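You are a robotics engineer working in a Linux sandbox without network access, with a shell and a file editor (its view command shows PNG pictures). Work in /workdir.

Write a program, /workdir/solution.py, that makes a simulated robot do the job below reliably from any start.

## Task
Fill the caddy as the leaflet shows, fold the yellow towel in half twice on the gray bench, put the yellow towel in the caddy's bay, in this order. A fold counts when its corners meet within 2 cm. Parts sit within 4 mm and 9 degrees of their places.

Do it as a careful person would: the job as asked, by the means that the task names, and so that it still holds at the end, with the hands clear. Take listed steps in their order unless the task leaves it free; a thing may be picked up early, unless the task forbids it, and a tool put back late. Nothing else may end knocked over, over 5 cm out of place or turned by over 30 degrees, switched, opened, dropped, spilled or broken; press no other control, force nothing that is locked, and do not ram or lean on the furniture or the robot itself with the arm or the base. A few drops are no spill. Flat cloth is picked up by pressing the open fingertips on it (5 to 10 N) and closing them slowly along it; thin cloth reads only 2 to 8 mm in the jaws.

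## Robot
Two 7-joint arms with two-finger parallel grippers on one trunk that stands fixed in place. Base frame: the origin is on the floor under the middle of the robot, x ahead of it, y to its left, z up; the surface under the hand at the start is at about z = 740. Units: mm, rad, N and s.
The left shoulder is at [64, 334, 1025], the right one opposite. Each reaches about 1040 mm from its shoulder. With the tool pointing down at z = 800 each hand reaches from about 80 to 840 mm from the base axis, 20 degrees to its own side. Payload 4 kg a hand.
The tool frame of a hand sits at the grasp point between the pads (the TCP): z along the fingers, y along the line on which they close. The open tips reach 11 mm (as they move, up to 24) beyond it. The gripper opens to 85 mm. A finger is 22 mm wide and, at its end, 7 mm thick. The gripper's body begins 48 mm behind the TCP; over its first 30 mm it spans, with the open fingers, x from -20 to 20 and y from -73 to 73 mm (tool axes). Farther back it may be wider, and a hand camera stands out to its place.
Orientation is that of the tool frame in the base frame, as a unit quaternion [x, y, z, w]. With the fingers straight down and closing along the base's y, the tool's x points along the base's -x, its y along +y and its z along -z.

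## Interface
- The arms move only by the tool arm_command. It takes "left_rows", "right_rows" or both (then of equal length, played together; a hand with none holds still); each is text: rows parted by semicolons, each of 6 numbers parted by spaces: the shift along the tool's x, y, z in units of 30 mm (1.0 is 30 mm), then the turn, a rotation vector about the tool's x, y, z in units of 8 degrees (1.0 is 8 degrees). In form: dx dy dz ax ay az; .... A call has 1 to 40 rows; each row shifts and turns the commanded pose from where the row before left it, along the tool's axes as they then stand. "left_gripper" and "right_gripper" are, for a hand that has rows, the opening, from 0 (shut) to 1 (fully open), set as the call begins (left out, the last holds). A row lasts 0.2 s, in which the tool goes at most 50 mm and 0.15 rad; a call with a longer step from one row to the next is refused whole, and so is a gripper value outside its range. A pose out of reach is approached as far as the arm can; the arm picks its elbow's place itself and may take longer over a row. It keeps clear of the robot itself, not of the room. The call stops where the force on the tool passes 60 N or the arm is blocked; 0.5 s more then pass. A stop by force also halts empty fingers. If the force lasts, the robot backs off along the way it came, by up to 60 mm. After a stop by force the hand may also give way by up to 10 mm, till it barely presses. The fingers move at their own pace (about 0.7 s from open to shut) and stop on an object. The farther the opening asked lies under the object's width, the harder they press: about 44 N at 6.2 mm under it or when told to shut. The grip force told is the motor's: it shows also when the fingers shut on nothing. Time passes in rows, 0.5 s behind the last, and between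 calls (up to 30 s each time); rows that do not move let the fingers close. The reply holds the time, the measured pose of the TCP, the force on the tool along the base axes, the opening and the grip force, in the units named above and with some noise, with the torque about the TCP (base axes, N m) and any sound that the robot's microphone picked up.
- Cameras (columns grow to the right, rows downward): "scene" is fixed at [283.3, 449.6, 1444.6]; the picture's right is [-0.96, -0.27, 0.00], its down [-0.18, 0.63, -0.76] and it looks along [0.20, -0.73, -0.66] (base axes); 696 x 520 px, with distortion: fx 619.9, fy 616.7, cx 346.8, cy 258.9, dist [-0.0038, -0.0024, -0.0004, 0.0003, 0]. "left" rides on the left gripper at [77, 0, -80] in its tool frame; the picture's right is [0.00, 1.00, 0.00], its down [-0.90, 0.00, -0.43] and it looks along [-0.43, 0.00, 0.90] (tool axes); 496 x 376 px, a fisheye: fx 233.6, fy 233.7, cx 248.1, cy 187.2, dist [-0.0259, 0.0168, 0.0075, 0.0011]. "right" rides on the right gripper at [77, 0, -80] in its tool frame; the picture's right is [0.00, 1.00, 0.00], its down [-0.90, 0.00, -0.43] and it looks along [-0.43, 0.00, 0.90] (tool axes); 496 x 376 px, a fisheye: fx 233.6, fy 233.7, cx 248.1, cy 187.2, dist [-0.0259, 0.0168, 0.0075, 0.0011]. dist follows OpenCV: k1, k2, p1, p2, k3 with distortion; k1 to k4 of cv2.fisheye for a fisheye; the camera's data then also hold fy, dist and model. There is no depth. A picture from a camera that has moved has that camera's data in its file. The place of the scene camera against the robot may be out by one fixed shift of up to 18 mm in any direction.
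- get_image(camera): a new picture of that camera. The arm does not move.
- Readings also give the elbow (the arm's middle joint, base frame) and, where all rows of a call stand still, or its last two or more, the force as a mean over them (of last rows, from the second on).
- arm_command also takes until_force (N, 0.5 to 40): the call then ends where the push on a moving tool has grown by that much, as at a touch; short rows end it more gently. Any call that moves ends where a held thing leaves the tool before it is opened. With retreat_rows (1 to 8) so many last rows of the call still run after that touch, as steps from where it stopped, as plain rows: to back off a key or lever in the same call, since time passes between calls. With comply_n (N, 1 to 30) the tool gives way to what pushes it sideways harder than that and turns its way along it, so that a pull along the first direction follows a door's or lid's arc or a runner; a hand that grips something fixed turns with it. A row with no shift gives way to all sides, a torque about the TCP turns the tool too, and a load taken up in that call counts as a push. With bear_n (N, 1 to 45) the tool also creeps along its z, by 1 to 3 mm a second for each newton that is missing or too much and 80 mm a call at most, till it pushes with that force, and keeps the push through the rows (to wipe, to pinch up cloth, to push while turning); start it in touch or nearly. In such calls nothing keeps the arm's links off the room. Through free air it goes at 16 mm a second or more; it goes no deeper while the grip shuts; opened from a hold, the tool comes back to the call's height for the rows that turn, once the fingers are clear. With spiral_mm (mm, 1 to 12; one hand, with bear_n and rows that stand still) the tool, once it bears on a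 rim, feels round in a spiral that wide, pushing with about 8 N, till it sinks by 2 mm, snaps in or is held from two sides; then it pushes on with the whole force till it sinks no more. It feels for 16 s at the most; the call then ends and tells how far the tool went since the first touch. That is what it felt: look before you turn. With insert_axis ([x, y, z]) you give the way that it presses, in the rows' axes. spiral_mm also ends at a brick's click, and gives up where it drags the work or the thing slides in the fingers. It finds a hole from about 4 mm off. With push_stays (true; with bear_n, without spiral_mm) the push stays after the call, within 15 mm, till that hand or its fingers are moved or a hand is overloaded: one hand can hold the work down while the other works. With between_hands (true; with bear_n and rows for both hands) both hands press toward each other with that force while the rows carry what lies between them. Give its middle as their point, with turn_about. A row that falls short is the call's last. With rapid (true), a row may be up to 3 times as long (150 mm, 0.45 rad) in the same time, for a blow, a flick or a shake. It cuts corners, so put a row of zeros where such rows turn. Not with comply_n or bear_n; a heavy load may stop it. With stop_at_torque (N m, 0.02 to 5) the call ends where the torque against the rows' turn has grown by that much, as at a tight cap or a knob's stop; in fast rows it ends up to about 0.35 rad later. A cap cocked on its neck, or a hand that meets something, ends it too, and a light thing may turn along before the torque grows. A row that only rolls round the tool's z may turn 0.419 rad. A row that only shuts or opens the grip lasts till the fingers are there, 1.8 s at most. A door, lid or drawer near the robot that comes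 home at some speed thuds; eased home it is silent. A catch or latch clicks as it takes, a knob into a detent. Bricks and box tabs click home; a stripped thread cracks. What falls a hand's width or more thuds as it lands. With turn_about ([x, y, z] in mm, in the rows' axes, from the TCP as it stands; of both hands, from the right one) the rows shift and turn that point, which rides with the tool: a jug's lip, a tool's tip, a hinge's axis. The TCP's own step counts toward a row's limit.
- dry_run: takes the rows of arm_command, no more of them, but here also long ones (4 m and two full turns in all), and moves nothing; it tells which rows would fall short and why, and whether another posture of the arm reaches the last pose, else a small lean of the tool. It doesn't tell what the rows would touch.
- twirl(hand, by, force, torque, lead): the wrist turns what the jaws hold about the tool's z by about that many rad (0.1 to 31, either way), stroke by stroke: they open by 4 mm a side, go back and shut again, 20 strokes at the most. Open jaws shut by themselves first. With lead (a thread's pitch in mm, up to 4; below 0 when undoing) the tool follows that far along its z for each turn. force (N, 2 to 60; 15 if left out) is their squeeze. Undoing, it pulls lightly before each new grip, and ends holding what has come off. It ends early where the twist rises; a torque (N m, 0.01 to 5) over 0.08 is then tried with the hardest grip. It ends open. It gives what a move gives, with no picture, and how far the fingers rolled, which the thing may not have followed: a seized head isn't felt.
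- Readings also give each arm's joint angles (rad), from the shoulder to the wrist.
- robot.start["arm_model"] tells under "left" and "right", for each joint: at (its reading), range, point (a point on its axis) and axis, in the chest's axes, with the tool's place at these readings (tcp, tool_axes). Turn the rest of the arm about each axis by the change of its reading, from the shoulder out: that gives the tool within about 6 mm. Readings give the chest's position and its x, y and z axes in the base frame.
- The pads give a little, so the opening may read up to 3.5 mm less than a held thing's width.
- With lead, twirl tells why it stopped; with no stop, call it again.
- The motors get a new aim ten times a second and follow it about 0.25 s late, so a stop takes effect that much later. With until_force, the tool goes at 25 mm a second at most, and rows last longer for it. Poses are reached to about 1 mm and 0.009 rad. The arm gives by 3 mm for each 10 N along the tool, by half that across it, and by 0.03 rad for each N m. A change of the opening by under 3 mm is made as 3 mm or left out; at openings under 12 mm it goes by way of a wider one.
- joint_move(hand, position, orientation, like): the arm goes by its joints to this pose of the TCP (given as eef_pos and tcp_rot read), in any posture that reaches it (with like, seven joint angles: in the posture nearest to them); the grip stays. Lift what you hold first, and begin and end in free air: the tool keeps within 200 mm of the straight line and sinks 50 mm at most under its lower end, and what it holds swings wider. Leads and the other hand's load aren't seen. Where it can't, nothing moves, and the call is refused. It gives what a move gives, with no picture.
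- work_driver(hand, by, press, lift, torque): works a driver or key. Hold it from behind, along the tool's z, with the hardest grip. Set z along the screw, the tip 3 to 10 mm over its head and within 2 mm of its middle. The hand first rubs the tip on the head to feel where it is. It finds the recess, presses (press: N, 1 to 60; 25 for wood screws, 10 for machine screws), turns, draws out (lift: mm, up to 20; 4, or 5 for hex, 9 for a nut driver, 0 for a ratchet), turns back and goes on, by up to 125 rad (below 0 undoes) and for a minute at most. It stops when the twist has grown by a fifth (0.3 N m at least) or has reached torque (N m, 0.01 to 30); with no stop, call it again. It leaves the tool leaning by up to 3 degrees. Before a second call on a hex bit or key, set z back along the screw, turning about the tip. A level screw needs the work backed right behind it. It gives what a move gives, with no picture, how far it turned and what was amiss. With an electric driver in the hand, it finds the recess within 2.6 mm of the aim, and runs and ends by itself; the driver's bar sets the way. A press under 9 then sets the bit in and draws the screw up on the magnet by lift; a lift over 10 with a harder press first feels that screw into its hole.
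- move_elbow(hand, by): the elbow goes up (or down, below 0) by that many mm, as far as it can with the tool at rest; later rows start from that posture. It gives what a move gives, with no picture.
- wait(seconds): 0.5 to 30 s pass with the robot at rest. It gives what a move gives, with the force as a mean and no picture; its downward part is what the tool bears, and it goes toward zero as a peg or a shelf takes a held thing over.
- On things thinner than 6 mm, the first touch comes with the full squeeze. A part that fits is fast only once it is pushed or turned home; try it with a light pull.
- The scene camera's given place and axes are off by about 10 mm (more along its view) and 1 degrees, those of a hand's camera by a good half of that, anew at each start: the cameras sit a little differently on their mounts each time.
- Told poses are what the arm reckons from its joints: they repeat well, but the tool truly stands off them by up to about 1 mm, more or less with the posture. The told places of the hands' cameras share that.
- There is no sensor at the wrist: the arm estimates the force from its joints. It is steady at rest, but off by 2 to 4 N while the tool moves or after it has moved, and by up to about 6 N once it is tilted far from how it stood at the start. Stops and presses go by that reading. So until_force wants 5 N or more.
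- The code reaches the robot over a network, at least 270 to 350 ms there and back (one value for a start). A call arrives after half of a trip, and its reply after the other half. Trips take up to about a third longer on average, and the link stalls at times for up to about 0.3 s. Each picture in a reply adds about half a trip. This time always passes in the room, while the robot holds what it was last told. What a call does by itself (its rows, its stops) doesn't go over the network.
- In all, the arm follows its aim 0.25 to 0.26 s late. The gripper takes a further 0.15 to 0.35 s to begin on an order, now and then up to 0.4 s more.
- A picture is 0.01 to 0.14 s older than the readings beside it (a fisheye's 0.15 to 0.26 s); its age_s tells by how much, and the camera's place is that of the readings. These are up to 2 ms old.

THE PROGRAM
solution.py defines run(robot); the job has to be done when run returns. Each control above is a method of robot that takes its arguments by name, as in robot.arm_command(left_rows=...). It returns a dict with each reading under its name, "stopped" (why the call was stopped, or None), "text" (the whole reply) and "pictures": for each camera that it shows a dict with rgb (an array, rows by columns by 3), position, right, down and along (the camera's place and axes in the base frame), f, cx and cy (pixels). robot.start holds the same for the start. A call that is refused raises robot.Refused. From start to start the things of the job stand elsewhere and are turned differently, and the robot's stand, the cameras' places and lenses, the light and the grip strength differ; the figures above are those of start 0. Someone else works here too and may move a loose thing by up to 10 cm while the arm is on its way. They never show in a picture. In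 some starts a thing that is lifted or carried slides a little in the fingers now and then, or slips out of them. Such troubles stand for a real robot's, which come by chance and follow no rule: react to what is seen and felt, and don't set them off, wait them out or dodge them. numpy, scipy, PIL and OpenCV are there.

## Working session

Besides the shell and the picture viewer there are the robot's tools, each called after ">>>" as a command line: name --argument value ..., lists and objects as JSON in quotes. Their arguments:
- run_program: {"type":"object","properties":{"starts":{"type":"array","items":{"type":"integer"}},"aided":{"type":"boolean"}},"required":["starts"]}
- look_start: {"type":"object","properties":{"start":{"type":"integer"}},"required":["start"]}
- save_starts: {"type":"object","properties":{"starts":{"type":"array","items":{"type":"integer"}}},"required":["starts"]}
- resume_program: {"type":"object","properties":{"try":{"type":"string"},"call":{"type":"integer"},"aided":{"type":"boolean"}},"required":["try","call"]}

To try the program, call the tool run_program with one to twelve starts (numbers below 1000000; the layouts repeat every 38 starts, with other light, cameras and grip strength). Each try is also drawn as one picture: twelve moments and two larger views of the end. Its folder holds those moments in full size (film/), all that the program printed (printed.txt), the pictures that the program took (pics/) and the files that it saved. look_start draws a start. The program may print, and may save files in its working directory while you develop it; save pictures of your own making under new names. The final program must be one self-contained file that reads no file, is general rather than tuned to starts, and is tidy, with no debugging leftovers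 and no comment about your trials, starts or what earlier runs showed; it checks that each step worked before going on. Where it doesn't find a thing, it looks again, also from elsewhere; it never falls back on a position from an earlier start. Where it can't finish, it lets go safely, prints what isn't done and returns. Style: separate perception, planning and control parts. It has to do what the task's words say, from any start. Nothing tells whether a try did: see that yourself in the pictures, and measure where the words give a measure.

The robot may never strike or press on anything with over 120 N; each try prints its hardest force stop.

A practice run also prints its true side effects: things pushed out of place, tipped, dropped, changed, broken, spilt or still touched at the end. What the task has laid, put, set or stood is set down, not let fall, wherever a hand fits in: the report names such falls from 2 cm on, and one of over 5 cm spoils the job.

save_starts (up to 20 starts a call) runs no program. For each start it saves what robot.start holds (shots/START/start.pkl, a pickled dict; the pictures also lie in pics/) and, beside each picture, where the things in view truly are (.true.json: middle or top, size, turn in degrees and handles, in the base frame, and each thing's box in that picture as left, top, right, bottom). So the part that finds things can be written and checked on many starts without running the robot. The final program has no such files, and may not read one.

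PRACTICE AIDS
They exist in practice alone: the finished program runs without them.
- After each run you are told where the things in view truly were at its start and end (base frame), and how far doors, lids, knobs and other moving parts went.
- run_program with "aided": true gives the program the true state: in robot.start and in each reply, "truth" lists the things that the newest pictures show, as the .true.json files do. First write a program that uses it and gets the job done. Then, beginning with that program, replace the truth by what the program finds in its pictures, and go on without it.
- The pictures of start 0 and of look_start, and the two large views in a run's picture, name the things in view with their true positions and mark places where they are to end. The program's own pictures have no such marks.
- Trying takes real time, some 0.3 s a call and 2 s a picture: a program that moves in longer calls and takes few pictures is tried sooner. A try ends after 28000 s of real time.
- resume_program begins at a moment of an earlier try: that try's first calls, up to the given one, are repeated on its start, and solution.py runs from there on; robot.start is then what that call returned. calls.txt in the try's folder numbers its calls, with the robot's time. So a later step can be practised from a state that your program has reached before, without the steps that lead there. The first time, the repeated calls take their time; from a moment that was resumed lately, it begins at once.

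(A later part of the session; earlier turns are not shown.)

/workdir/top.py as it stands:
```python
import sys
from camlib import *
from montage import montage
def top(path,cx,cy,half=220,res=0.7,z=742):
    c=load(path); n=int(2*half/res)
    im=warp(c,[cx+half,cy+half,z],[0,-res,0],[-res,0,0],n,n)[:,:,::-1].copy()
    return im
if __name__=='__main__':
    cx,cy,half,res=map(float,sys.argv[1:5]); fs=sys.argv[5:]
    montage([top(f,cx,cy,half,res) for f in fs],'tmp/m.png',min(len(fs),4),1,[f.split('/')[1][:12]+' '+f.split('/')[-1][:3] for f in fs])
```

```bash
cd /workdir; cat src/42_survey.py src/44_pack.py src/90_dev.py exp/_th.py exp/tw.py exp/fill.py
```

```text
# ============================================================================
# Control: looking round
# ============================================================================

PARKED = {"left": Pose([400, 330, 1090], hand_down(-20)), "right": Pose([400, -560, 1090], hand_down(10))}
SURVEY = ((380, -650, 0), (660, -650, 15), (660, -350, 25), (380, -350, 0))
SECOND_SURVEY = ((640, -150, 30), (300, -150, 10), (300, -500, 10), (560, -480, 20))


def sweep(arm, stations):
    """Views from high over the bench, before anything is known about it."""
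    views = []
    for x, y, lean in stations:
        R = hand_down(10, lean)
        goal = Pose(vec(x, y, 1130) - R @ CAMERA_AT, R)
        arm.run(arm.reach.way(arm.aim, [goal], arm.joints)[0])
        if not arm.is_at(goal):
            arm.regroup(goal)
        views.append(arm.look())
    return views


def rise_and_park(arm):
    goals = [arm.pose.at_height(max(arm.pose.p[2], SAFE_Z)), PARKED[arm.side]]
    arm.run(arm.reach.way(arm.aim, goals, arm.joints)[0])
    if not arm.is_at(goals[-1]):
        arm.regroup(goals[-1])


def survey(rig):
    """Find the furniture; tells the scene and the views of it."""
    arm, views = rig.right, []
    rise_and_park(rig.left)
    for stations in (SURVEY, SECOND_SURVEY):
        views += sweep(arm, stations)
        caddy = find_caddy(views)
        furniture = caddy and (find_board(views, caddy), find_leaflet(views, caddy))
        if furniture and all(furniture):
            break
    else:
        raise Trouble("the caddy, the drying board or the leaflet was not found")
    return Scene(find_bench(views), caddy, *furniture), views


def find_parts(arm, scene, views):
    """Calibrate the camera on the caddy's insert, and find the parts in the survey's views or in new ones."""
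    calibrate_camera(arm, scene, views)
    scene.bench = find_bench(views)
    scene.board = find_board(views, scene.caddy) or scene.board
    scene.leaflet = find_leaflet(views, scene.caddy) or scene.leaflet
    scene.check_stands(views)
    for part in KIT:
        if part not in scene.parts and not scene.seek(part, views):
            comb_bench(arm, scene, part, views)


def calibrate_camera(arm, scene, far):
    """Find how the camera sits on its mount, and with it the caddy's exact place."""
    insert = scene.caddy.apply(vec(-95, 0, 20))
    relief = Relief(scene, extra=KIT[-1].shapes(scene.stand(KIT[-1])))
    for turn in (0, 15):
        near = []
        for facing, aside, height in ((0, 130, 290), (-80, 0, 175), (0, -50, 185), (80, 0, 175)):
            point = insert + vec(0, aside, 0)
            camera = point + height * (UP + 0.25 * heading(facing + turn))
            near.append(arm.look_at(point, camera, relief, facing + turn))
        fit = calibrate([view for view in near if view], far, scene.caddy, KIT, arm.mount)
        if fit is not None:
            arm.mount, scene.caddy = fit
            return
    raise Trouble(f"the {arm.side} camera could not be set by the caddy's insert")


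def comb_bench(arm, scene, part, views=None):
    """Look over the bench place by place till a part is found."""
    x0, _, y0, _ = scene.bench
    views = [] if views is None else views
    for dx, dy in ((40, 450), (40, 220), (250, 220), (440, 220), (440, 470), (250, 450), (250, 700), (40, 700), (250, 930)):
        point = vec(x0 + dx, y0 + dy, BENCH_Z)
        view = arm.look_at(point, point + 330 * UP, Relief(scene))
        if view is not None:
            views.append(view)
            if scene.seek(part, views[-6:]) and inspect(arm, scene, part, scene.parts[part].pose.apply(part.middle)):
                return
    raise Trouble(f"the {part.name} was not found")


def inspect(arm, scene, part, point, radius=60.0):
    """Look for a part round a point from three sides."""
    point, relief = at_height(point, BENCH_Z + 15), Relief(scene)
    height = 220 + 0.5 * radius
    offsets = [0.4 * height * heading(angle) + height * UP for angle in (180, -60, 60)]
    views = [arm.look_at(point, point + offset, relief) for offset in offsets]
    views = [view for view in views if view]
    if len(views) < 2 or not scene.seek(part, views, point, radius):
        return False
    scene.parts[part].inspected = True
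    return True


def find_caddy_again(arm, scene, load):
    """Look for the caddy from high up, with the points of a load in the tool frame."""
    middle, views = scene.caddy.p, []
    for aside in (-70, 70):
        pose = vantage(arm.reach, Relief(scene), middle, middle + vec(0, aside, 380), arm.joints)
        arm.go(pose, Relief(scene), load=load)
        views.append(arm.look())
    guess = find_caddy(views)
    if guess is None or not any(scene.confirm_caddy(view, [view.tool.apply(load)], guess) for view in views):
        raise Trouble("the caddy was not found again")


# ============================================================================
# Control: filling the caddy
# ============================================================================

HOLE_DEPTH = INSERT_Z - FLOOR_Z
# Where a part is tried if it lands on its hole's rim: along the pads, and across them.
PROBES = ((0, 0), (1.6, 0), (-1.6, 0), (0, 1.3), (0, -1.3), (3.2, 0), (-3.2, 0), (4.8, 0), (-4.8, 0))
BLADE_PROBES = ((0, 0), (0, 1.3), (0, -1.3), (1.8, 0), (-1.8, 0))


class Packer:
    """Takes the parts to their holes, one by one."""

    def __init__(self, arm, scene):
        self.arm, self.scene = arm, scene

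    def fill(self):
        for part in KIT:
            for _ in range(8):
                if self.scene.is_seated(part):
                    break
                self.advance(part)
            else:
                raise Trouble(f"the {part.name} could not be set in its hole")

    def advance(self, part):
        """Move a part once, and find out where that has left it."""
        arm, scene = self.arm, self.scene
        found = scene.parts[part]
        if tilt_of(found.pose) > 3 and not found.inspected:
            self.find_again(part, found.pose.apply(part.middle), 60)
        plan = plan_step(arm.reach, scene, part)
        if plan is None:
            raise Trouble(f"there is no way to take hold of the {part.name}")
        try:
            held = self.pick(part, plan)
            if distance(plan.target.p, scene.hole(part).p) < 1:
                self.insert(part, plan, held)
            else:
                self.set_down(part, plan.grip, plan.target, held)
        except Trouble as trouble:
            print(f"{part.name}: {trouble}")
            last = arm.pose.p if part not in scene.parts else scene.parts[part].pose.p
            self.let_go(part)
            self.find_again(part, last, 170)

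    def find_again(self, part, near, radius):
        if not inspect(self.arm, self.scene, part, near, radius):
            comb_bench(self.arm, self.scene, part)

    def let_go(self, part):
        """Open the jaws, after lowering whatever is still in them till it rests, and rise."""
        arm = self.arm
        if part not in self.scene.parts and arm.holds():
            arm.move(arm.pose.at_height(BENCH_Z), until_force=8)
        arm.set_opening(min(arm.width + 16, FULL_OPENING))
        arm.shift(max(880 - arm.pose.p[2], 20) * UP, step=25)

    def sighted(self, part, plan, views, allowance=0.0):
        """Keep a plan on its part, which the last of the views must still show; tells the pose of the grasp."""
        before = self.scene.parts[part]
        if not self.scene.confirm(part, views[-1:], allowance):
            raise Trouble("it is not where it was")
        if len(views) > 1:
            self.scene.parts[part] = before
            self.scene.confirm(part, views, allowance)
        plan.start = self.scene.parts[part].pose @ before.pose.inverse() @ plan.start
        return plan.start @ plan.grip.tool

    def pick(self, part, plan):
        """Grip a part and lift it off; tells its pose in the tool frame."""
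        arm, grip, relief = self.arm, plan.grip, Relief(self.scene)
        above = (plan.start @ grip.tool).shifted(70 * UP)
        arm.go(beside(arm.reach, above, 70) if part.is_blade else above, relief, grip.opening)
        views = [arm.look()]
        grasp = self.sighted(part, plan, views)
        arm.move(grasp.shifted(70 * UP), grasp.shifted(55 * UP), settle=0)
        if arm.move(grasp, until_force=12):
            raise Trouble("the fingers met something")
        grasp = self.sighted(part, plan, views + [arm.look()], 0.17)
        if not arm.is_at(grasp, 1.5):
            arm.move(grasp, step=4)
        held = centred(part, arm.pose.inverse() @ plan.start, grip)
        arm.set_opening(0)
        if abs(arm.width - grip.width) > 3.5:
            raise Trouble("the jaws did not close on it")
        del self.scene.parts[part]
        arm.shift(25 * UP, step=12, settle=0)
        return held

    def carry(self, part, target, held):
        """Bring a held part over a target pose; tells a view from there and how it now sits in the fingers."""
        arm = self.arm
        arm.go((target @ held.inverse()).shifted(32 * UP), Relief(self.scene), load=held.apply(part.vertices))
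        view = arm.look()
        if not arm.holds():
            raise Trouble("it slipped from the fingers")
        return view, self.scene.held_pose(part, view, held)

    def insert(self, part, plan, held):
        arm, scene = self.arm, self.scene
        target = scene.caddy.inverse() @ plan.target
        for _ in range(3):
            view, held = self.carry(part, scene.caddy @ target, held)
            if not scene.confirm_caddy(view, part.shapes(arm.pose @ held)):
                find_caddy_again(arm, scene, held.apply(part.vertices))
            place = scene.caddy @ target @ held.inverse()
            if arm.is_at(place.shifted(32 * UP), 8):
                break
        if not self.feel_into_hole(part, place):
            arm.shift(25 * UP, step=12)
            grip = replace(plan.grip, tool=held.inverse())
            aside, _ = best_target(arm.reach, Relief(scene), grip, aside_targets(arm.reach, scene, part, 0), arm.joints)
            if aside is None:
                raise Trouble("it did not go into its hole")
            return self.set_down(part, grip, aside, held)
        scene.parts[part] = Finding(scene.hole(part), 0.0, False)
        if not scene.confirm_in_hole(part, self.release(plan.grip)):
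            scene.parts[part].pose = scene.hole(part).shifted(10 * UP)
            raise Trouble("it does not stand in its hole")

    def feel_into_hole(self, part, place):
        """Lower a held part into its hole, trying round about if it lands on the rim.

        A blade that stops part way down has turned in the fingers on an end of its slot.
        """
        arm = self.arm
        across = unit(at_height(place.R[:, 1], 0))
        for along, sideways in BLADE_PROBES if part.is_blade else PROBES:
            bottom = place.shifted(along * np.cross(across, UP) + sideways * across)
            arm.move(bottom.shifted((HOLE_DEPTH + 4) * UP), step=8)
            for force in (8, 14):
                arm.move(bottom.shifted(-3 * UP), until_force=force)
                short = arm.pose.p[2] - bottom.p[2]
                if not 2.5 < short < HOLE_DEPTH - 3:
                    break
            if not arm.holds():
                raise Trouble("it slipped from the fingers")
            if short < HOLE_DEPTH - 4:
                return short < 2.5 or not part.is_blade
            arm.shift(5 * UP, settle=0)
        return False

    def set_down(self, part, grip, target, held):
        _, held = self.carry(part, target, held)
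        place = target @ held.inverse()
        self.arm.move(place.shifted(16 * UP), step=10, settle=0)
        self.arm.move(place.shifted(-8 * UP), until_force=15 if part.is_blade else 7)
        self.scene.parts[part] = Finding(target, 0.0, True, inspected=True)
        if not self.scene.confirm(part, self.release(grip)):
            raise Trouble("it is not as it was set down")

    def release(self, grip):
        """Ease off, open the jaws and rise; tells two views of what they held."""
        arm = self.arm
        arm.move(arm.pose, settle=0)
        arm.set_opening(grip.release)
        arm.shift(85 * UP, step=20)
        views = [arm.look()]
        arm.go(beside(arm.reach, arm.aim, 90), Relief(self.scene))
        return views + [arm.look()]


import builtins, os, time, pickle, json
np.set_printoptions(precision=1, suppress=True, linewidth=170)
_log = open('log.txt', 'w')
def log(*a): builtins.print(*a, file=_log, flush=True)
try: START = int(os.getcwd().split('start')[-1])
except ValueError: START = -1
class Spy:
    """wraps the robot: logs calls, keeps truth"""
    def __init__(s, robot):
        s.r = robot; s.start = robot.start; s.Refused = robot.Refused; s.t0 = time.time(); s.n = 0
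        s.truth = {}; s.rec = []; s.last = robot.start; s.note(robot.start)
    def note(s, r):
        for t in r.get('truth') or []: s.truth[t['name']] = t
    def __getattr__(s, name):
        f = getattr(s.r, name)
        def g(**kw):
            r = f(**kw); s.n += 1; s.note(r)
            if name == 'get_image':
                log(f"#{s.n} img {kw['camera']}")
                s.rec.append(dict(n=s.n, camera=kw['camera'], truth=r.get('truth'), reading={k: v for k, v in s.last.items() if k not in ('pictures', 'text', 'truth', 'arm_model')}))
                pickle.dump(s.rec, open('rec.pkl', 'wb'))
            elif name != 'dry_run':
                s.last = r
                hs = [h for h in ('left', 'right') if h + '_rows' in kw or kw.get('hand') == h]
                opts = {k: (round(v, 2) if isinstance(v, float) else v) for k, v in kw.items() if 'rows' not in k and k not in ('position', 'orientation', 'like', 'hand')}
                if 'out of reach' in r['text'] or 'fell short' in r['text']: log('!! SHORT', [l[:160] for l in r['text'].split('\n') if 'reach' in l or 'short' in l][:1])
                extra = [l for l in r['text'].split('\n') if l and l.split(':')[0] not in r and not l.startswith('truth')]
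                log(f"  #{s.n} {name[:5]} t{r['time']} r{time.time()-s.t0:.0f}", *[f"{h[0]}{np.array(r[h+'_eef_pos'])} F{np.array(r[h+'_wrist_force'])} w{r[h+'_width']}/{r[h+'_finger_force']:.0f} q{np.array(r[h+'_joint angles'])[2:]}" for h in hs], opts or '', (r['stopped'] or '')[:75], *extra)
            return r
        return g
    def at(s, name):
        t = s.truth[name]; return np.array(t.get('centre', t.get('top')), float)
def for_cam(c, R): return Pose(np.array(c, float) - R @ CAMERA_AT, R)
def wrapm(cls, name, after):
    f = getattr(cls, name)
    def g(self, *a, **k):
        r = f(self, *a, **k); after(self, r, *a, **k); return r
    setattr(cls, name, g)
def print(*a): log('!!', *a); builtins.print(*a)
def corners(spy): return np.array(spy.truth['yellow towel']['own_corners'], float)
def spread(spy):
    C = corners(spy); return round(max(distance(a, b) for a in C for b in C))
def I(a): return str(np.round(a).astype(int).tolist()).replace(', ', ',')
class Enough(Exception): pass
def towel_hook(spy, limit=99, until=9999):
    count = [0]
    def before(name):
        f = getattr(Folder, name)
        def g(self, *a, **k):
            count[0] += 1
            if count[0] > limit or spy.last['time'] > until: raise Enough()
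            log('!! STEP', name, f'#{spy.n} t{spy.last["time"]}'); return f(self, *a, **k)
        setattr(Folder, name, g)
    for n in ('fetch', 'open_out', 'lay_anew', 'fold_sheet', 'fold_strip', 'stow'): before(n)
    def looked(self, o, *a, **k):
        sc = self.scene
        pickle.dump(dict(bench=sc.bench, frames=[(f.p, f.R) for f in (sc.caddy, sc.board, sc.leaflet)], mount=self.right.mount), open('scene.pkl', 'wb'))
        if 'yellow towel' not in spy.truth: return
        C = corners(spy); p = o.panel(10)
        if misfit(p, self.folds) < 45 and p.strays.max() < 40:
            F = Pose(p.middle, rot_z(p.direction)); L = F.local(C)
            pairs = sorted(distance(a, b) for a, b in itertools.combinations(C, 2))
            log(f'!!   panel#{spy.n} f{self.folds}', I(p.middle[:2]), round(p.direction), 'L', p.lengths, 'W', p.widths, 'stray', I(p.strays), 'blunt', I(p.blunts), 'C', I(L), I([pairs[:4], pairs[:2], pairs[-1:]][self.folds]))
        else: log(f'!!   look#{spy.n}', f'area {o.area / np.prod(TOWEL):.2f}', 'cut', len(o.cut), 'C', I(C - self.site.corner))
    wrapm(Folder, 'look', looked)
    def pinched(self, r, holds, station, *a, **k):
        if 'yellow towel' not in spy.truth: return
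        C = corners(spy)
        log('!!   pinch', *[f"{arm.side[0]} w{arm.width} at{I(self.fingertips(arm)[:2] - self.site.corner[:2])} corner {min(distance(c, arm.pose.apply(FINGERTIPS)) for c in C):.0f}" for arm in holds])
    wrapm(Folder, 'pinch', pinched)
    def caught(self, r, arm):
        C = corners(spy); k = np.argmin([distance(c, arm.pose.p) for c in C])
        log(f'!!   caught {arm.side[0]} w{arm.width} L{r:.0f} corner{k}', I(arm.pose.local(C[k])), 'z', I(C[:, 2]))
    wrapm(Folder, 'catch_lowest', caught)
    f = hanging_tip
    def tip(views, top, bite):
        t = f(views, top, bite); C = corners(spy); log('!!   tip', None if t is None else I(t - top), 'true', I(C[C[:, 2].argmin()] - top)); return t
    globals()['hanging_tip'] = tip
def load_scene(rig, run):
    d = pickle.load(open(f'/workdir/runs/{run}/scene.pkl', 'rb')); rig.right.mount = d['mount']
    return Scene(d['bench'], *[Pose(*f) for f in d['frames']])
def run(robot):
    spy = Spy(robot); rig = Rig(spy); towel_hook(spy, 7, 330)
    try:
        scene, views = survey(rig); folder = Folder(rig, scene)
        calibrate_camera(rig.right, scene, views); scene.bench = find_bench(views); log('> mount', rig.right.mount.round(2).tolist())
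        folder.fold_and_stow(); print('DONE', spread(spy), I(scene.caddy.local(corners(spy))))
    except (Trouble, Enough) as t: print('FAILED', t)
def hook(spy):
    def err(part, pose):
        t = spy.truth.get(part.name)
        return f"err{pose.apply(part.middle) - t['centre']} tilt {tilt_of(pose):.1f}/{t['tilt']}" + (f" yaw {wrap(pose.yaw - t['yaw'] - 90, 90):.1f}" if part.turns else '') if t else ''
    def found(tag):
        def after(sc, r, part, *a, **k):
            f = sc.parts.get(part); log('>', tag, part.name, r, f and f'{f.likeness:.2f} ' + err(part, f.pose))
        return after
    for n in ('confirm', 'confirm_in_hole', 'seek'): wrapm(Scene, n, found(n))
    wrapm(Scene, 'held_pose', lambda sc, r, part, view, exp: log('> held', 'slid' if distance(r.p, exp.p) > 0.01 else 'same', r.p - exp.p, f'L{likeness(sc.sights(part, [view], view.tool.p), view.tool @ r):.2f}', err(part, view.tool @ r)))
    def cad(sc, r, *a):
        t = spy.truth['green caddy']; log('> caddy', r, np.round(sc.caddy.p[:2], 2).tolist(), f'{sc.caddy.yaw:.2f}', t['centre'], t['yaw'] + 90)
    wrapm(Scene, 'confirm_caddy', cad)
    f = Packer.feel_into_hole
    def lower(self, part, place):
        r = f(self, part, place); log('> lowered', r, self.arm.pose.p - place.p); return r
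    Packer.feel_into_hole = lower
    g = Packer.pick
    def pick(self, part, plan):
        fl = lambda P: f"{wrap(bearing(P.R[:,1])+90):.0f}/{np.degrees(np.arcsin(P.R[2,0])):.0f}"
        log('>> PLAN', part.name, f'{plan.cost:.1f}', (plan.start @ plan.grip.tool).p, fl(plan.start @ plan.grip.tool), '->', (plan.target @ plan.grip.tool).p, fl(plan.target @ plan.grip.tool), plan.grip.opening)
        return g(self, part, plan)
    Packer.pick = pick
def print(*a): log('!!', *a); builtins.print(*a)
def run(robot):
    spy = Spy(robot); rig = Rig(spy); hook(spy)
    try:
        scene = survey(rig); log('> mount', rig.right.mount.round(2).tolist())
        Packer(rig.right, scene).fill()
    except Trouble as t: print('FAILED', t)
    rise_and_park(rig.right)
```

```bash
cd /workdir; cat src/26_scene.py src/32_room.py; cat tmp/mock.py; cat lg.sh; cat tmp/top.py | head -50
```

```text
# ============================================================================
# Perception: what is known about the things on the bench
# ============================================================================

LIKELY = 0.4  # least likeness at which a part counts as seen


def least_likeness(part):
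    """Bamboo hardly stands out from the wood that it is expected on."""
    return LIKELY - 0.1 * (part.mark == "bamboo")


class Scene:
    """The places of the furniture and the parts, kept up to date from views."""

    def __init__(self, bench, caddy, board, leaflet):
        self.bench, self.caddy, self.board, self.leaflet = bench, caddy, board, leaflet
        self.parts = {}

    def hole(self, part):
        return self.caddy @ Pose([*part.hole[:2], FLOOR_Z - BENCH_Z])

    def stand(self, part):
        return self.board @ Pose([*part.stand, BOARD_Z - BENCH_Z])

    def on_bench(self, points, margin=0.0):
        x0, x1, y0, y1 = self.bench
        x, y = points[..., 0], points[..., 1]
        return (x > x0 + margin) & (x < x1 - margin) & (y > y0 + margin) & (y < y1 - margin)

    def levels(self, point):
        """Heights of the flat tops on which a thing at this point may rest."""
        in_caddy, on_board = self.caddy.local(point)[:2], self.board.local(point)[:2]
        if (np.abs(in_caddy) < CADDY_HALF).all():
            return [INSERT_Z] if in_caddy[0] < INSERT_END else [FLOOR_Z]
        return [BENCH_Z, BOARD_Z] if (np.abs(on_board) < np.add(BOARD_HALF, 5)).all() else [BENCH_Z]

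    def is_seated(self, part):
        if part not in self.parts:
            return False
        pose, hole = self.parts[part].pose, self.hole(part)
        if part.is_reversible and tilt_of(pose) > 90:
            pose = reversed_pose(part, pose)
        turn = abs(wrap(pose.yaw - hole.yaw, 360 / part.turns)) if part.turns else 0.0
        return distance(pose.p, hole.p) < 4.5 and max(tilt_of(pose), turn) < 9

    def furniture(self):
        """Convex shapes of everything but the parts, the towel and the bench."""
        x, y = CADDY_HALF
        caddy = [(-x, x, -y, y, FLOOR_Z), (-x, INSERT_END, -y, y, INSERT_Z), (-x, WALL - x, -y, y, RIM_Z),
                 (x - WALL, x, -y, y, RIM_Z), (-x, x, -y, WALL - y, RIM_Z), (-x, x, y - WALL, y, RIM_Z)]
        x, y = BOARD_HALF
        board = [(-x, x, -y, y, BOARD_Z), (*RACK, RACK_Z), (*BRUSH_BLOCK, RACK_Z)]
        return [frame.apply(box_corners(*box[:4], 0, box[4] - BENCH_Z))
                for frame, boxes in ((self.caddy, caddy), (self.board, board)) for box in boxes] + self.leaflet_steps()

    def leaflet_steps(self):
        x, y = np.add(LEAFLET_HALF, 3)
        return [self.leaflet.apply(box_corners(x * (2 * s - 1), x, -y, y, 0, (s + 0.02) * LEAFLET_HEIGHT))
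                for s in np.arange(0, 1, 0.025)]

    def part_shapes(self, without=None):
        return [shape for part, found in self.parts.items() if part is not without for shape in part.shapes(found.pose)]

    def lookalikes(self, view, colour):
        """Mask of where a view has other things in this colour: the leaflet, wood, holes and the floor."""
        x, y = np.add(LEAFLET_HALF, 5)
        shapes = [self.leaflet.apply(np.vstack([box_corners(-x, x, -y, y, 0, 0)[::2],
                                                box_corners(x, x, -y, y, 0, LEAFLET_HEIGHT + 5)[:4]]))]
        if colour == "bamboo":
            furniture = self.furniture()
            shapes += [furniture[1], *furniture[6:9]]
        if colour in ("black", "brown"):
            shapes += [self.caddy.apply(box_corners(x - a, x + a, y - b, y + b, 20, 21))
                       for x, y, a, b in (part.hole for part in KIT)]
            return view.cover(shapes) | ~self.on_bench(view.ground, 4)
        return view.cover(shapes, 5)

    def sights(self, part, views, near=None):
        """The views' sights of a part. Other parts hide it; with `near`, only those in front of that point."""
        sights = []
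        for view in views:
            shapes = self.part_shapes(without=part)
            if near is not None:
                depth = distance(near, view.camera.p) + 10
                shapes = [shape for shape in shapes if distance(shape.mean(axis=0), view.camera.p) < depth]
            sights.append(Sight(view, part, view.cover(shapes, 3), partial(self.lookalikes, view)))
        return sights

    def confirm(self, part, views, allowance=0.0):
        """Renew a part's place if the views show it about where it was."""
        old = self.parts[part]
        sights = self.sights(part, views, old.pose.apply(part.middle))
        ways = ON_A_LEVEL if old.level else 0.4 * ANY_WAY
        options = [track(sights, old.pose, 0.3 * ways, old.floor, FINE), track(sights, old.pose, ways, old.floor)]
        scores = [likeness(sights, pose, old.floor) - 0.02 * min(distance(pose.p, old.pose.p), 4) for pose in options]
        if max(scores) < least_likeness(part) - allowance:
            return False
        pose = options[int(np.argmax(scores))]
        if part.is_blade and old.floor == RACK_Z:
            pose = self.place_in_rack(part, pose)
        self.parts[part] = replace(old, pose=pose, likeness=max(scores))
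        return True

    def place_in_rack(self, part, seen):
        """The coloured ribs tell where the rack is, and the rack tells where the bamboo rib is."""
        if part.mark == "bamboo":
            return self.stand(part) if distance(seen.p, self.stand(part).p) < 6 else seen
        self.board = self.board.shifted(seen.p - self.stand(part).p)
        return seen

    def finding_in_hole(self, part, views):
        """How a part that is in its hole stands or leans there; a blade may ride on an end of its slot."""
        hole, findings = self.hole(part), []
        sights = self.sights(part, views, hole.apply(part.middle))
        ways = np.vstack([0.05 * ON_A_LEVEL, turning_ways(part, hole, hole.p + 7 * UP, 0.05 * np.eye(3)[:2])])
        starts = [hole] + [hole @ Pose([0, -7 * side, 7.5], rot_x(-11 * side)) for side in (1, -1) if part.is_blade]
        for start in starts:
            pose = track(sights, start, ways, INSERT_Z, (5, 4, 3) + FINE)
            findings.append(Finding(pose, likeness(sights, pose, INSERT_Z), False, INSERT_Z, True))
        return max(findings, key=lambda finding: finding.likeness - 0.003 * tilt_of(finding.pose))

    def confirm_in_hole(self, part, views):
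        self.parts[part] = self.finding_in_hole(part, views)
        return self.parts[part].likeness > least_likeness(part) - 0.05 and self.is_seated(part)

    def confirm_caddy(self, view, held=(), guess=None):
        """Renew the caddy's place from a view, past the shapes of a held thing; False if it isn't there."""
        seated = [part for part in KIT if self.is_seated(part)]
        empty = [part for part in KIT if part not in seated]
        hidden = view.cover(self.part_shapes() + list(held), 7)
        if guess is not None:
            caddy = track_caddy(view, guess, empty, view.cover(held, 7), (9.0, 6.0, 4.0, 2.5, 1.75))
        else:
            caddy = track_caddy(view, self.caddy, empty, hidden) if view.camera.p[2] > INSERT_Z + 70 else self.caddy
        if caddy is None:
            return False
        for part in seated:
            self.parts[part].pose = caddy @ self.caddy.inverse() @ self.parts[part].pose
        self.caddy = caddy
        return True

    def held_pose(self, part, view, expected):
        """The pose of a held part in the tool frame: as expected, unless the view shows that it has slid.

        A blade is seen edge on, which tells too little.
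        """
        if part.is_blade:
            return expected
        tool = view.tool
        pose, sights = tool @ expected, self.sights(part, [view], tool.p)
        pads = tool.apply(vec(0, 0, 12))
        turns = np.array([0.12 * tool.R[:, 1]] + [0.12 * pose.R[:, 2]] * (part.turns == 4))
        ways = np.vstack([np.c_[4 * tool.R.T[[0, 2]], np.zeros((2, 3))], turning_ways(part, pose, pads, turns)])
        best, score = pose, likeness(sights, pose) + 0.15
        for turn in (np.zeros(3), *(2.5 * turns), *(-2.5 * turns)):
            seen = track(sights, pose.turned(rot_vector(turn), pads), ways)
            drift = np.abs(view.project(seen.apply(part.vertices)) - view.project(pose.apply(part.vertices))).max()
            if drift > 2.5 and likeness(sights, seen) > max(score, LIKELY):
                best, score = seen, likeness(sights, seen)
        return tool.inverse() @ best

    def seek(self, part, views, around=None, radius=0.0):
        """Search the views for a part, anywhere or round a point, and note its place if it is there."""
        self.parts.pop(part, None)
        x0, _, y0, _ = self.bench
        grid = Grid(x0 - 10, x0 + 640, y0, y0 + 1100, 3.0)
        allowed = np.abs(self.leaflet.local(grid.points(BENCH_Z))[..., :2]) > LEAFLET_HALF
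        allowed = allowed.any(axis=-1)
        if around is not None:
            allowed &= np.hypot(grid.x - around[0], grid.y - around[1]) < radius
        findings = search(self.sights(part, views), grid, allowed, self.levels)
        if around is not None and distance(around[:2], self.hole(part).p[:2]) < radius:
            findings.append(self.finding_in_hole(part, views))
        findings = [found for found in findings if found.likeness > LIKELY]
        if findings:
            self.parts[part] = max(findings, key=Finding.merit)
        return part in self.parts

    def check_stands(self, views):
        """Note which parts stand in the drying board."""
        for part in KIT:
            if part.stand and part not in self.parts:
                self.parts[part] = Finding(self.stand(part), 0.0, True, RACK_Z)
                if not self.confirm(part, views, 0.05):
                    del self.parts[part]


# ============================================================================
# Planning: room for the hand
# ============================================================================

def box_surface(box, spacing):
    axes = [np.linspace(low, high, int(np.ceil((high - low) / spacing)) + 1) for low, high in np.reshape(box, (3, 2))]
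    points = np.stack(np.meshgrid(*axes, indexing="ij"), axis=-1)
    shell = np.ones(points.shape[:3], bool)
    shell[1:-1, 1:-1, 1:-1] = False
    return points[shell]


@lru_cache(maxsize=None)
def hand_points(opening):
    """Points on the fingers and on the rest of the hand, in the tool frame."""
    boxes = hand_boxes(opening)
    return (np.vstack([box_surface(box, 6) for box in boxes[:4]]),
            np.vstack([box_surface(box, 12) for box in boxes[4:]]))


class Relief:
    """The heights of all things on the bench, widened by several margins. What stays above it is free."""

    MARGINS = (1.0, 4.0, 8.0, 14.0)

    def __init__(self, scene, without=None, extra=()):
        self.grid = Grid(0, 1300, -1200, 800, 2.0)
        top = np.full(self.grid.x.shape, BENCH_Z, np.float32)
        shapes = [*scene.furniture(), *scene.part_shapes(without), *extra]
        for shape in sorted(shapes, key=lambda shape: shape[:, 2].max()):
            fill_hull(top, ((shape[:, :2] - self.grid.origin) / 2)[:, ::-1], float(shape[:, 2].max()))
        walls = (self.grid.x > scene.bench[1] - 15) | (self.grid.y < scene.bench[2] + 15)
        self.tops = [np.where(walls, WALL_TOP, cv2.dilate(top, disc(margin / 2))) for margin in self.MARGINS]

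    def cells(self, points):
        index = np.clip(np.round((points[..., :2] - self.grid.origin) / 2), 0, np.subtract(self.grid.x.shape, 1))
        return tuple(np.moveaxis(index.astype(int), -1, 0))

    def rise(self, poses, points):
        """For each margin and pose: how far points that ride on the pose must go up to be free."""
        p, R = stacked(poses)
        placed = points @ R.transpose(0, 2, 1) + p[:, None]
        cells = self.cells(placed)
        return np.array([(top[cells] - placed[..., 2]).max(axis=1) for top in self.tops])

    def free_spots(self, scene, count=7):
        """Points of flat, bare tops with room round them, the handiest first; none on the towel's side."""
        inner = scene.on_bench(self.grid.points(BENCH_Z), 15) & (self.grid.y < scene.caddy.p[1] + CADDY_HALF[1])
        room = sum(2 * cv2.distanceTransform(np.uint8(inner & (self.tops[0] == level)), cv2.DIST_L2, 3)
                   for level in (BENCH_Z, BOARD_Z, FLOOR_Z))
        away = np.hypot(self.grid.x - HANDY_PLACE[0], self.grid.y - HANDY_PLACE[1])
        score = np.where(room > 45, np.minimum(room, 85) - 0.2 * away, -np.inf)
        for _ in range(count):
            cell = np.unravel_index(score.argmax(), score.shape)
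            yield self.grid.place(*cell, self.tops[0][cell])
            score[np.hypot(self.grid.x - self.grid.x[cell], self.grid.y - self.grid.y[cell]) < 100] = -np.inf


def leg_over(reach, relief, start, goal, now, points):
    """Poses up, across and down to a goal that keep points of the tool frame over everything."""
    height = min(start.p[2], goal.p[2])
    for _ in range(3):
        stops = [pose.at_height(max(pose.p[2], height)) for pose in (start, goal)]
        across = [stops[0]] + reach.way(stops[0], stops[1:], now, 20.0)[0]
        lifts = relief.rise(across, points)[-1] + 12
        if lifts.max() < 1:
            return [stop for stop, end in zip(stops, (start, goal)) if stop.p[2] > end.p[2] + 1] + [goal]
        height = max(pose.p[2] + lift for pose, lift in zip(across, lifts) if lift > 0)
    return None


def route(reach, relief, start, goal, now, opening, load=None, least_slack=-0.03):
    """A dense path to a goal that keeps the hand and its load over everything, or None if the arm has none."""
    points = np.vstack([*hand_points(round(opening)), *([] if load is None else [load])])
    middle = between(start, goal, 2)[0]
    inward = unit(at_height(reach.shoulder - middle.p, 0))
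    neutral = hand_down(bearing(middle.R[:, 1]) + 90)
    best = (least_slack, None)
    for via in (None, Pose(middle.p, neutral), Pose(middle.p + 110 * inward, neutral), middle.shifted(-90 * inward)):
        ends = [start, goal] if via is None else [start, via.at_height(max(via.p[2], 900)), goal]
        legs = [leg_over(reach, relief, a, b, now, points) for a, b in zip(ends, ends[1:])]
        if all(legs):
            path, slack = reach.way(start, sum(legs, []), now)
            if slack > 0.03:
                return path
            best = max(best, (slack, path), key=lambda entry: entry[0])
    return best[1]


def overhead_poses(reach, pose):
    """Poses in reach, high enough to swing the hand freely, over a pose or drawn in from it."""
    inward = unit(at_height(reach.shoulder - pose.p, 0))
    for pull in (0, 70, 140, 210, -80):
        high = pose.shifted(pull * inward).at_height(max(pose.p[2], SAFE_Z))
        if reach.ease([high]) > 0.1:
            yield high


import sys; sys.path.insert(0,'/workdir')
from dev import *
def segd(a,b,c,d):
    s=np.linspace(0,1,12)[:,None]; return np.linalg.norm((a+(b-a)*s)[:,None]-(c+(d-c)*s)[None],axis=2).min()
def links(reach,pose):
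    w=pose.p-reach.hand*pose.R[:,2]; t=w-reach.shoulder; d=min(np.linalg.norm(t),734.9); al=unit(t)
    rise=np.arccos((reach.upper**2+d*d-reach.fore**2)/(2*reach.upper*d)); e=reach.shoulder+reach.upper*(np.cos(rise)*al+np.sin(rise)*unit(UP-al*al[2]))
    return [(reach.shoulder,e,55),(e,w,50),(w,pose.backed(110).p,46),(pose.backed(110).p,pose.p,20),(pose.apply(vec(40,0,-105)),pose.apply(vec(80,0,-105)),22)]
class Fake(Outline):
    def __init__(s,corners):
        c=np.array(corners); b=np.vstack([np.linspace(p,q,int(distance(p,q)/1.5),endpoint=False) for p,q in zip(c,np.roll(c,-1,0))])
        Outline.__init__(s,b,[])
        assert s.area>0
def rect(c,d,l,w): return Fake([c+rot_z(d)@vec(a*l/2,b*w/2,0) for a,b in ((1,1),(-1,1),(-1,-1),(1,-1))])
class MRig(Rig):
    def __init__(s,st):
        class R: pass
        R.start=st; s.robot=R; s.reading=dict(st); s.left,s.right=Arm(s,'left'),Arm(s,'right'); s.tag=''; s.stats={}
        for a in (s.left,s.right): s.put(a,PARKED[a.side],a.reach.posture([PARKED[a.side]])[0][0]); s.reading[a.side+'_finger_force']=40; s.reading[a.side+'_width']=3
    def put(s,a,p,q):
        s.reading.update({a.side+'_eef_pos':p.p,a.side+'_tcp_rot':Rotation.from_matrix(p.R).as_quat(),a.side+'_joint angles':q,a.side+'_elbow':[0,0,2000]}); a.aim=p
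    def play(s,paths,opening=None,settle=1,**o):
        st=s.stats.setdefault(s.tag,[9,999,0,0]); n=len(next(iter(paths.values()))); st[3]+=0.2*(n+settle)+1
        if o.get('until_force')==6: n=max(1,n//2)
        for k in range(n):
            for a,path in paths.items():
                sl,q=a.reach.follow([path[k]],a.joints); old=st[0]; st[0]=min(st[0],sl); s.put(a,path[k],q)
                if sl<0<=old: print('  SLACK',s.tag,sys._getframe(2).f_code.co_name,sys._getframe(3).f_code.co_name,a.side,k,n,path[k].p,path[k].R[:,2],round(path[k].yaw),q)
                if 'bear_n' in o: st[2]=max(st[2],np.degrees(np.arccos(-path[k].R[2,2])))
            oc=st[1]
            if k%2==0: st[1]=min(st[1],min(segd(a,b,c,d)-r-r2 for a,b,r in links(s.left.reach,s.left.aim) for c,d,r2 in links(s.right.reach,s.right.aim)))
            if st[1]<10<=oc: print('  CLEAR',s.tag,sys._getframe(2).f_code.co_name,k,n,s.left.aim.p,s.left.aim.R[:,2],s.right.aim.p,s.right.aim.R[:,2])
Arm.look=lambda s:None
def regroup(s,goal,onward=None): print('REGROUP',s.side,s.rig.tag); s.rig.put(s,goal,s.reach.posture([goal])[0][0])
Arm.regroup=regroup
Q=[]
LL=[]
import dev; dev.hanging_tip=lambda v,top,b: top-vec(20,10,LL.pop()); dev.find_towel=lambda *a: Q.pop(0)()
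def sim(i,swap=False):
    rig=MRig(pickle.load(open(f'shots/{i}/start.pkl','rb'))); be=bench_true(i); C=caddy_true(i)
    if i==21: be=(395,1175,-810,570)
    if i==24: be=(245,1025,-910,470)
    sc=Scene(be,C,Pose([500,-700,740]),Pose([be[0]+570,be[2]+690,740])); F=Folder(rig,sc); S=F.site
    A,B=TOWEL[::-1] if not swap else TOWEL
    tw=at_height(truth0(i)['yellow towel']['centre'],740)
    rig.tag='fetch'; Q[:]=[lambda:rect(tw,30,150,150)]; F.fetch()
    for tag,shape in (('openR',[S.at(330,60),S.at(240,210),S.at(110,200),S.at(170,70)]),('openL',[S.at(330,160),S.at(240,410),S.at(110,200),S.at(170,170)])):
        rig.tag=tag; F.rest(F.left); Q[:]=[lambda:Fake([S.at(290,390),S.at(80,180),S.at(290,0)])]; LL[:]=[380,300]
        F.open_out(Fake(shape))
    rig.tag='relay'; Q[:]=[lambda:0]*9; Q[0]=lambda:rect(F.place,0,A,B); F.rest(F.left); o=F.look(F.place,400,3); F.lay_anew(o,o.panel(0))
    for tag,d,l,w in (('fold1',0,A,B),('fold2',F1[2]+90,B,A/2),('stow',0,B/2,A/2),('end',-90,B/2,A/2)):
        rig.tag=tag; Q[0]=lambda:rect(F.place,d,l,w); F.advance()
    print(i,S.corner[:2].round(),' '.join(f'{k} {v[0]:.2f}/{v[1]:.0f}/{v[2]:.0f}' for k,v in rig.stats.items()), [round(v[3]) for v in rig.stats.values()] if i==3 else '')
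for f in eval(os.environ.get('F1','[F1[:]]')):
    F1[:]=f; print(f)
    for i in eval(sys.argv[1]): sim(i,len(sys.argv)>2)
#!/bin/bash
# lg.sh RUN [pattern]: summary lines of a run's log
d=$(ls -d /workdir/runs/$1* | head -${3:-9}); for r in $d; do echo "== ${r##*/}"; grep -- "${2:-^!!}" $r/log.txt | cut -c1-200; done
import sys; sys.path.insert(0,'/workdir')
from dev import *
# top.py cols run:n,n ... : rectified views with true corners
ims=[];L=[]
for a in sys.argv[2:]:
    run,ns=a.split(':'); d=pickle.load(open(f'runs/{run}/scene.pkl','rb')); sc=Scene(d['bench'],*[Pose(*f) for f in d['frames']]); S=Site(sc)
    for v in views(run,'right',d['mount']):
        if v.n in eval(ns+','):
            im=plane(v,Pose(S.corner),-30,480,-30,500,1.5,4).copy()
            for k,c in enumerate(v.truth.get('yellow towel',{}).get('own_corners',[])):
                q=v.on_level(v.project(np.array(c,float)),744)-S.corner; cv2.putText(im,str(k),(int((500-q[1])/1.5)-3,int((480-q[0])/1.5)+3),0,0.4,(255,0,0),1)
            ims.append(im); L.append(f'{run[4:]} {v.n}')
show(ims,int(sys.argv[1]),min(1.5,1300/353/int(sys.argv[1])),L)
```

```bash
cd /workdir; cat src/30_kin.py | sed -n 1,106p; cat tmp/ed.py; cat tmp/hem.py
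```

```text
# ============================================================================
# Planning: the arm's reach
# ============================================================================

class Reach:
    """Closed-form kinematics of one arm (shoulder, elbow and wrist as points)."""

    def __init__(self, model, chest):
        points = np.array(model["point"], float) + chest
        self.limit = np.array(model["range"], float)[:, 1]
        self.shoulder = at_height(points[0], points[1][2])
        self.upper = distance(points[3], points[1])
        self.fore = distance(points[5], points[3])
        self.hand = distance(np.add(model["tcp"], chest), points[5])
        mirror = np.sign(model["axis"][0][2])
        self.sign = vec(mirror, 1, -mirror, 1, -mirror, 1, -mirror)

    def joints(self, p, R, swivel=0.0):
        """Joint angles for tool poses (n, 3) and (n, 3, 3), and the wrist's span."""
        to_wrist = p - self.hand * R[:, :, 2] - self.shoulder
        span = np.linalg.norm(to_wrist, axis=1)
        along = to_wrist / span[:, None]
        d = np.clip(span, self.upper - self.fore + 1, self.upper + self.fore - 0.1)
        rise = np.arccos((self.upper ** 2 + d ** 2 - self.fore ** 2) / (2 * self.upper * d))[:, None]
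        above = unit(UP - along * along[:, 2:])
        out = np.cos(swivel) * above + np.sin(swivel) * np.cross(along, above)
        upper = np.cos(rise) * along + np.sin(rise) * out
        fore = unit(along * d[:, None] - self.upper * upper)
        hinge = unit(np.cross(upper, fore))
        wrist = np.stack([np.cross(hinge, fore), hinge, fore], axis=1) @ R
        ahead = np.where(np.sum(upper[:, :2] * along[:, :2], axis=1) < 0, -1.0, 1.0)
        base = np.arctan2(ahead * upper[:, 1], ahead * upper[:, 0])
        side = np.stack([-np.sin(base), np.cos(base), 0 * base], axis=1)
        twist = np.arctan2(np.sum(np.cross(side, hinge) * upper, axis=1), np.sum(side * hinge, axis=1))
        q = np.stack([base, ahead * np.arccos(upper[:, 2]), twist,
                      np.arccos(np.clip(np.sum(upper * fore, axis=1), -1, 1)),
                      np.arctan2(wrist[:, 1, 2], wrist[:, 0, 2]), np.arccos(np.clip(wrist[:, 2, 2], -1, 1)),
                      np.arctan2(-wrist[:, 2, 1], wrist[:, 2, 0])], axis=1)
        return q * self.sign, span

    def slack(self, q, span):
        """How far postures are from the arm's limits, in rad (100 mm of span count as 1)."""
        room = self.limit - np.abs(q)
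        room[:, [4, 6]] -= 0.25
        return np.minimum(room.min(axis=1), (self.upper + self.fore - 6 - span) / 100)

    def flipped(self, q):
        """The same tool poses with the wrist bent the other way."""
        other = q * vec(1, 1, 1, 1, 1, -1, 1)
        other[:, [4, 6]] = wrap(other[:, [4, 6]] + np.pi, 2 * np.pi)
        return other

    def posture(self, poses):
        """The least twisted posture for each pose, and its slack."""
        q, span = self.joints(*stacked(poses))
        q = np.where(np.abs(q[:, 4:5]) > 1.9, self.flipped(q), q)
        return q, self.slack(q, span)

    def ease(self, poses):
        return float(self.posture(poses)[1].min())

    def follow(self, poses, now):
        """Least slack along a dense path that begins at joint angles `now`, and its last posture."""
        q, span = self.joints(*stacked(poses))
        last = np.array(now, float)
        for i, options in enumerate(np.stack([q, self.flipped(q)], axis=1)):
            options[:, [4, 6]] = last[[4, 6]] + wrap(options[:, [4, 6]] - last[[4, 6]], 2 * np.pi)
            last = q[i] = options[np.argmin(np.abs(options - last)[:, 4:].sum(axis=1))]
        slack = self.slack(q, span)
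        return float(slack[min(len(slack) - 1, 3):].min()), last

    def way(self, start, goals, now, step=48.0):
        """A dense path through poses that rolls the wrist the way it has room for, and its least slack."""
        path, least = [], np.inf
        for goal in goals:
            legs = [between(start, goal, rows_needed(start, goal, step, way), way) for way in (False, True)]
            outcomes = [self.follow(leg, now) for leg in legs]
            way = int(outcomes[0][0] < 0.05 and outcomes[1][0] > outcomes[0][0] + 0.1)
            path += legs[way] + [goal]
            start, now, least = goal, outcomes[way][1], min(least, outcomes[way][0])
        return path, least


def stacked(poses):
    return np.array([pose.p for pose in poses]), np.array([pose.R for pose in poses])


def between(start, end, count, long_way=False):
    """Poses after `start` up to `end`: a straight line, a swing of the fingers and a roll about them."""
    swing, roll = swing_and_roll(start, end, long_way)
    return [Pose(start.p + (end.p - start.p) * s, rot_vector(swing * s) @ start.R @ rot_z(roll * s))
            for s in np.arange(1, count + 1) / count]


def swing_and_roll(start, end, long_way=False):
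    swing = swing_between(start.R[:, 2], end.R[:, 2])
    roll = bearing(((rot_vector(swing) @ start.R).T @ end.R)[:, 0])
    return swing, roll - np.copysign(360.0, roll) if long_way else roll


def rows_needed(start, end, step, long_way=False, turn=0.14):
    swing, roll = swing_and_roll(start, end, long_way)
    angle = np.hypot(np.linalg.norm(swing), np.radians(roll))
    return max(1, int(np.ceil(max(distance(start.p, end.p) / step, angle / turn))))


def sub(path, old, new):
    path='/workdir/'+path
    s=open(path).read(); assert s.count(old)==1,(path,old[:60],s.count(old)); open(path,'w').write(s.replace(old,new))
import sys; sys.path.insert(0,'/workdir')
from dev import *
for a in sys.argv[1:]:
    run,ns=a.split(':'); d=pickle.load(open(f'runs/{run}/scene.pkl','rb')); sc=Scene(d['bench'],*[Pose(*f) for f in d['frames']])
    V=views(run,'right',d['mount'])
    for k,v in enumerate(V):
        if v.n in eval(ns+','):
            o=find_towel([v] if V[k-1].n<v.n-2 else V[k-1:k+1],sc,3); p=o.panel(10); C=np.array(v.truth['yellow towel']['own_corners'])
            print(run,v.n,'tip err',[round(min(distance(t[:2],c[:2]) for c in C)) for t in p.tips],'flaw',[round(h[0]) for h in hem_pinches(p)],'len',[round(2*pair_pinch(p.tips[k],p.tips[(k+1)%4])[1]) for k in range(4)],p.strays.round(),p.blunts.round())
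```

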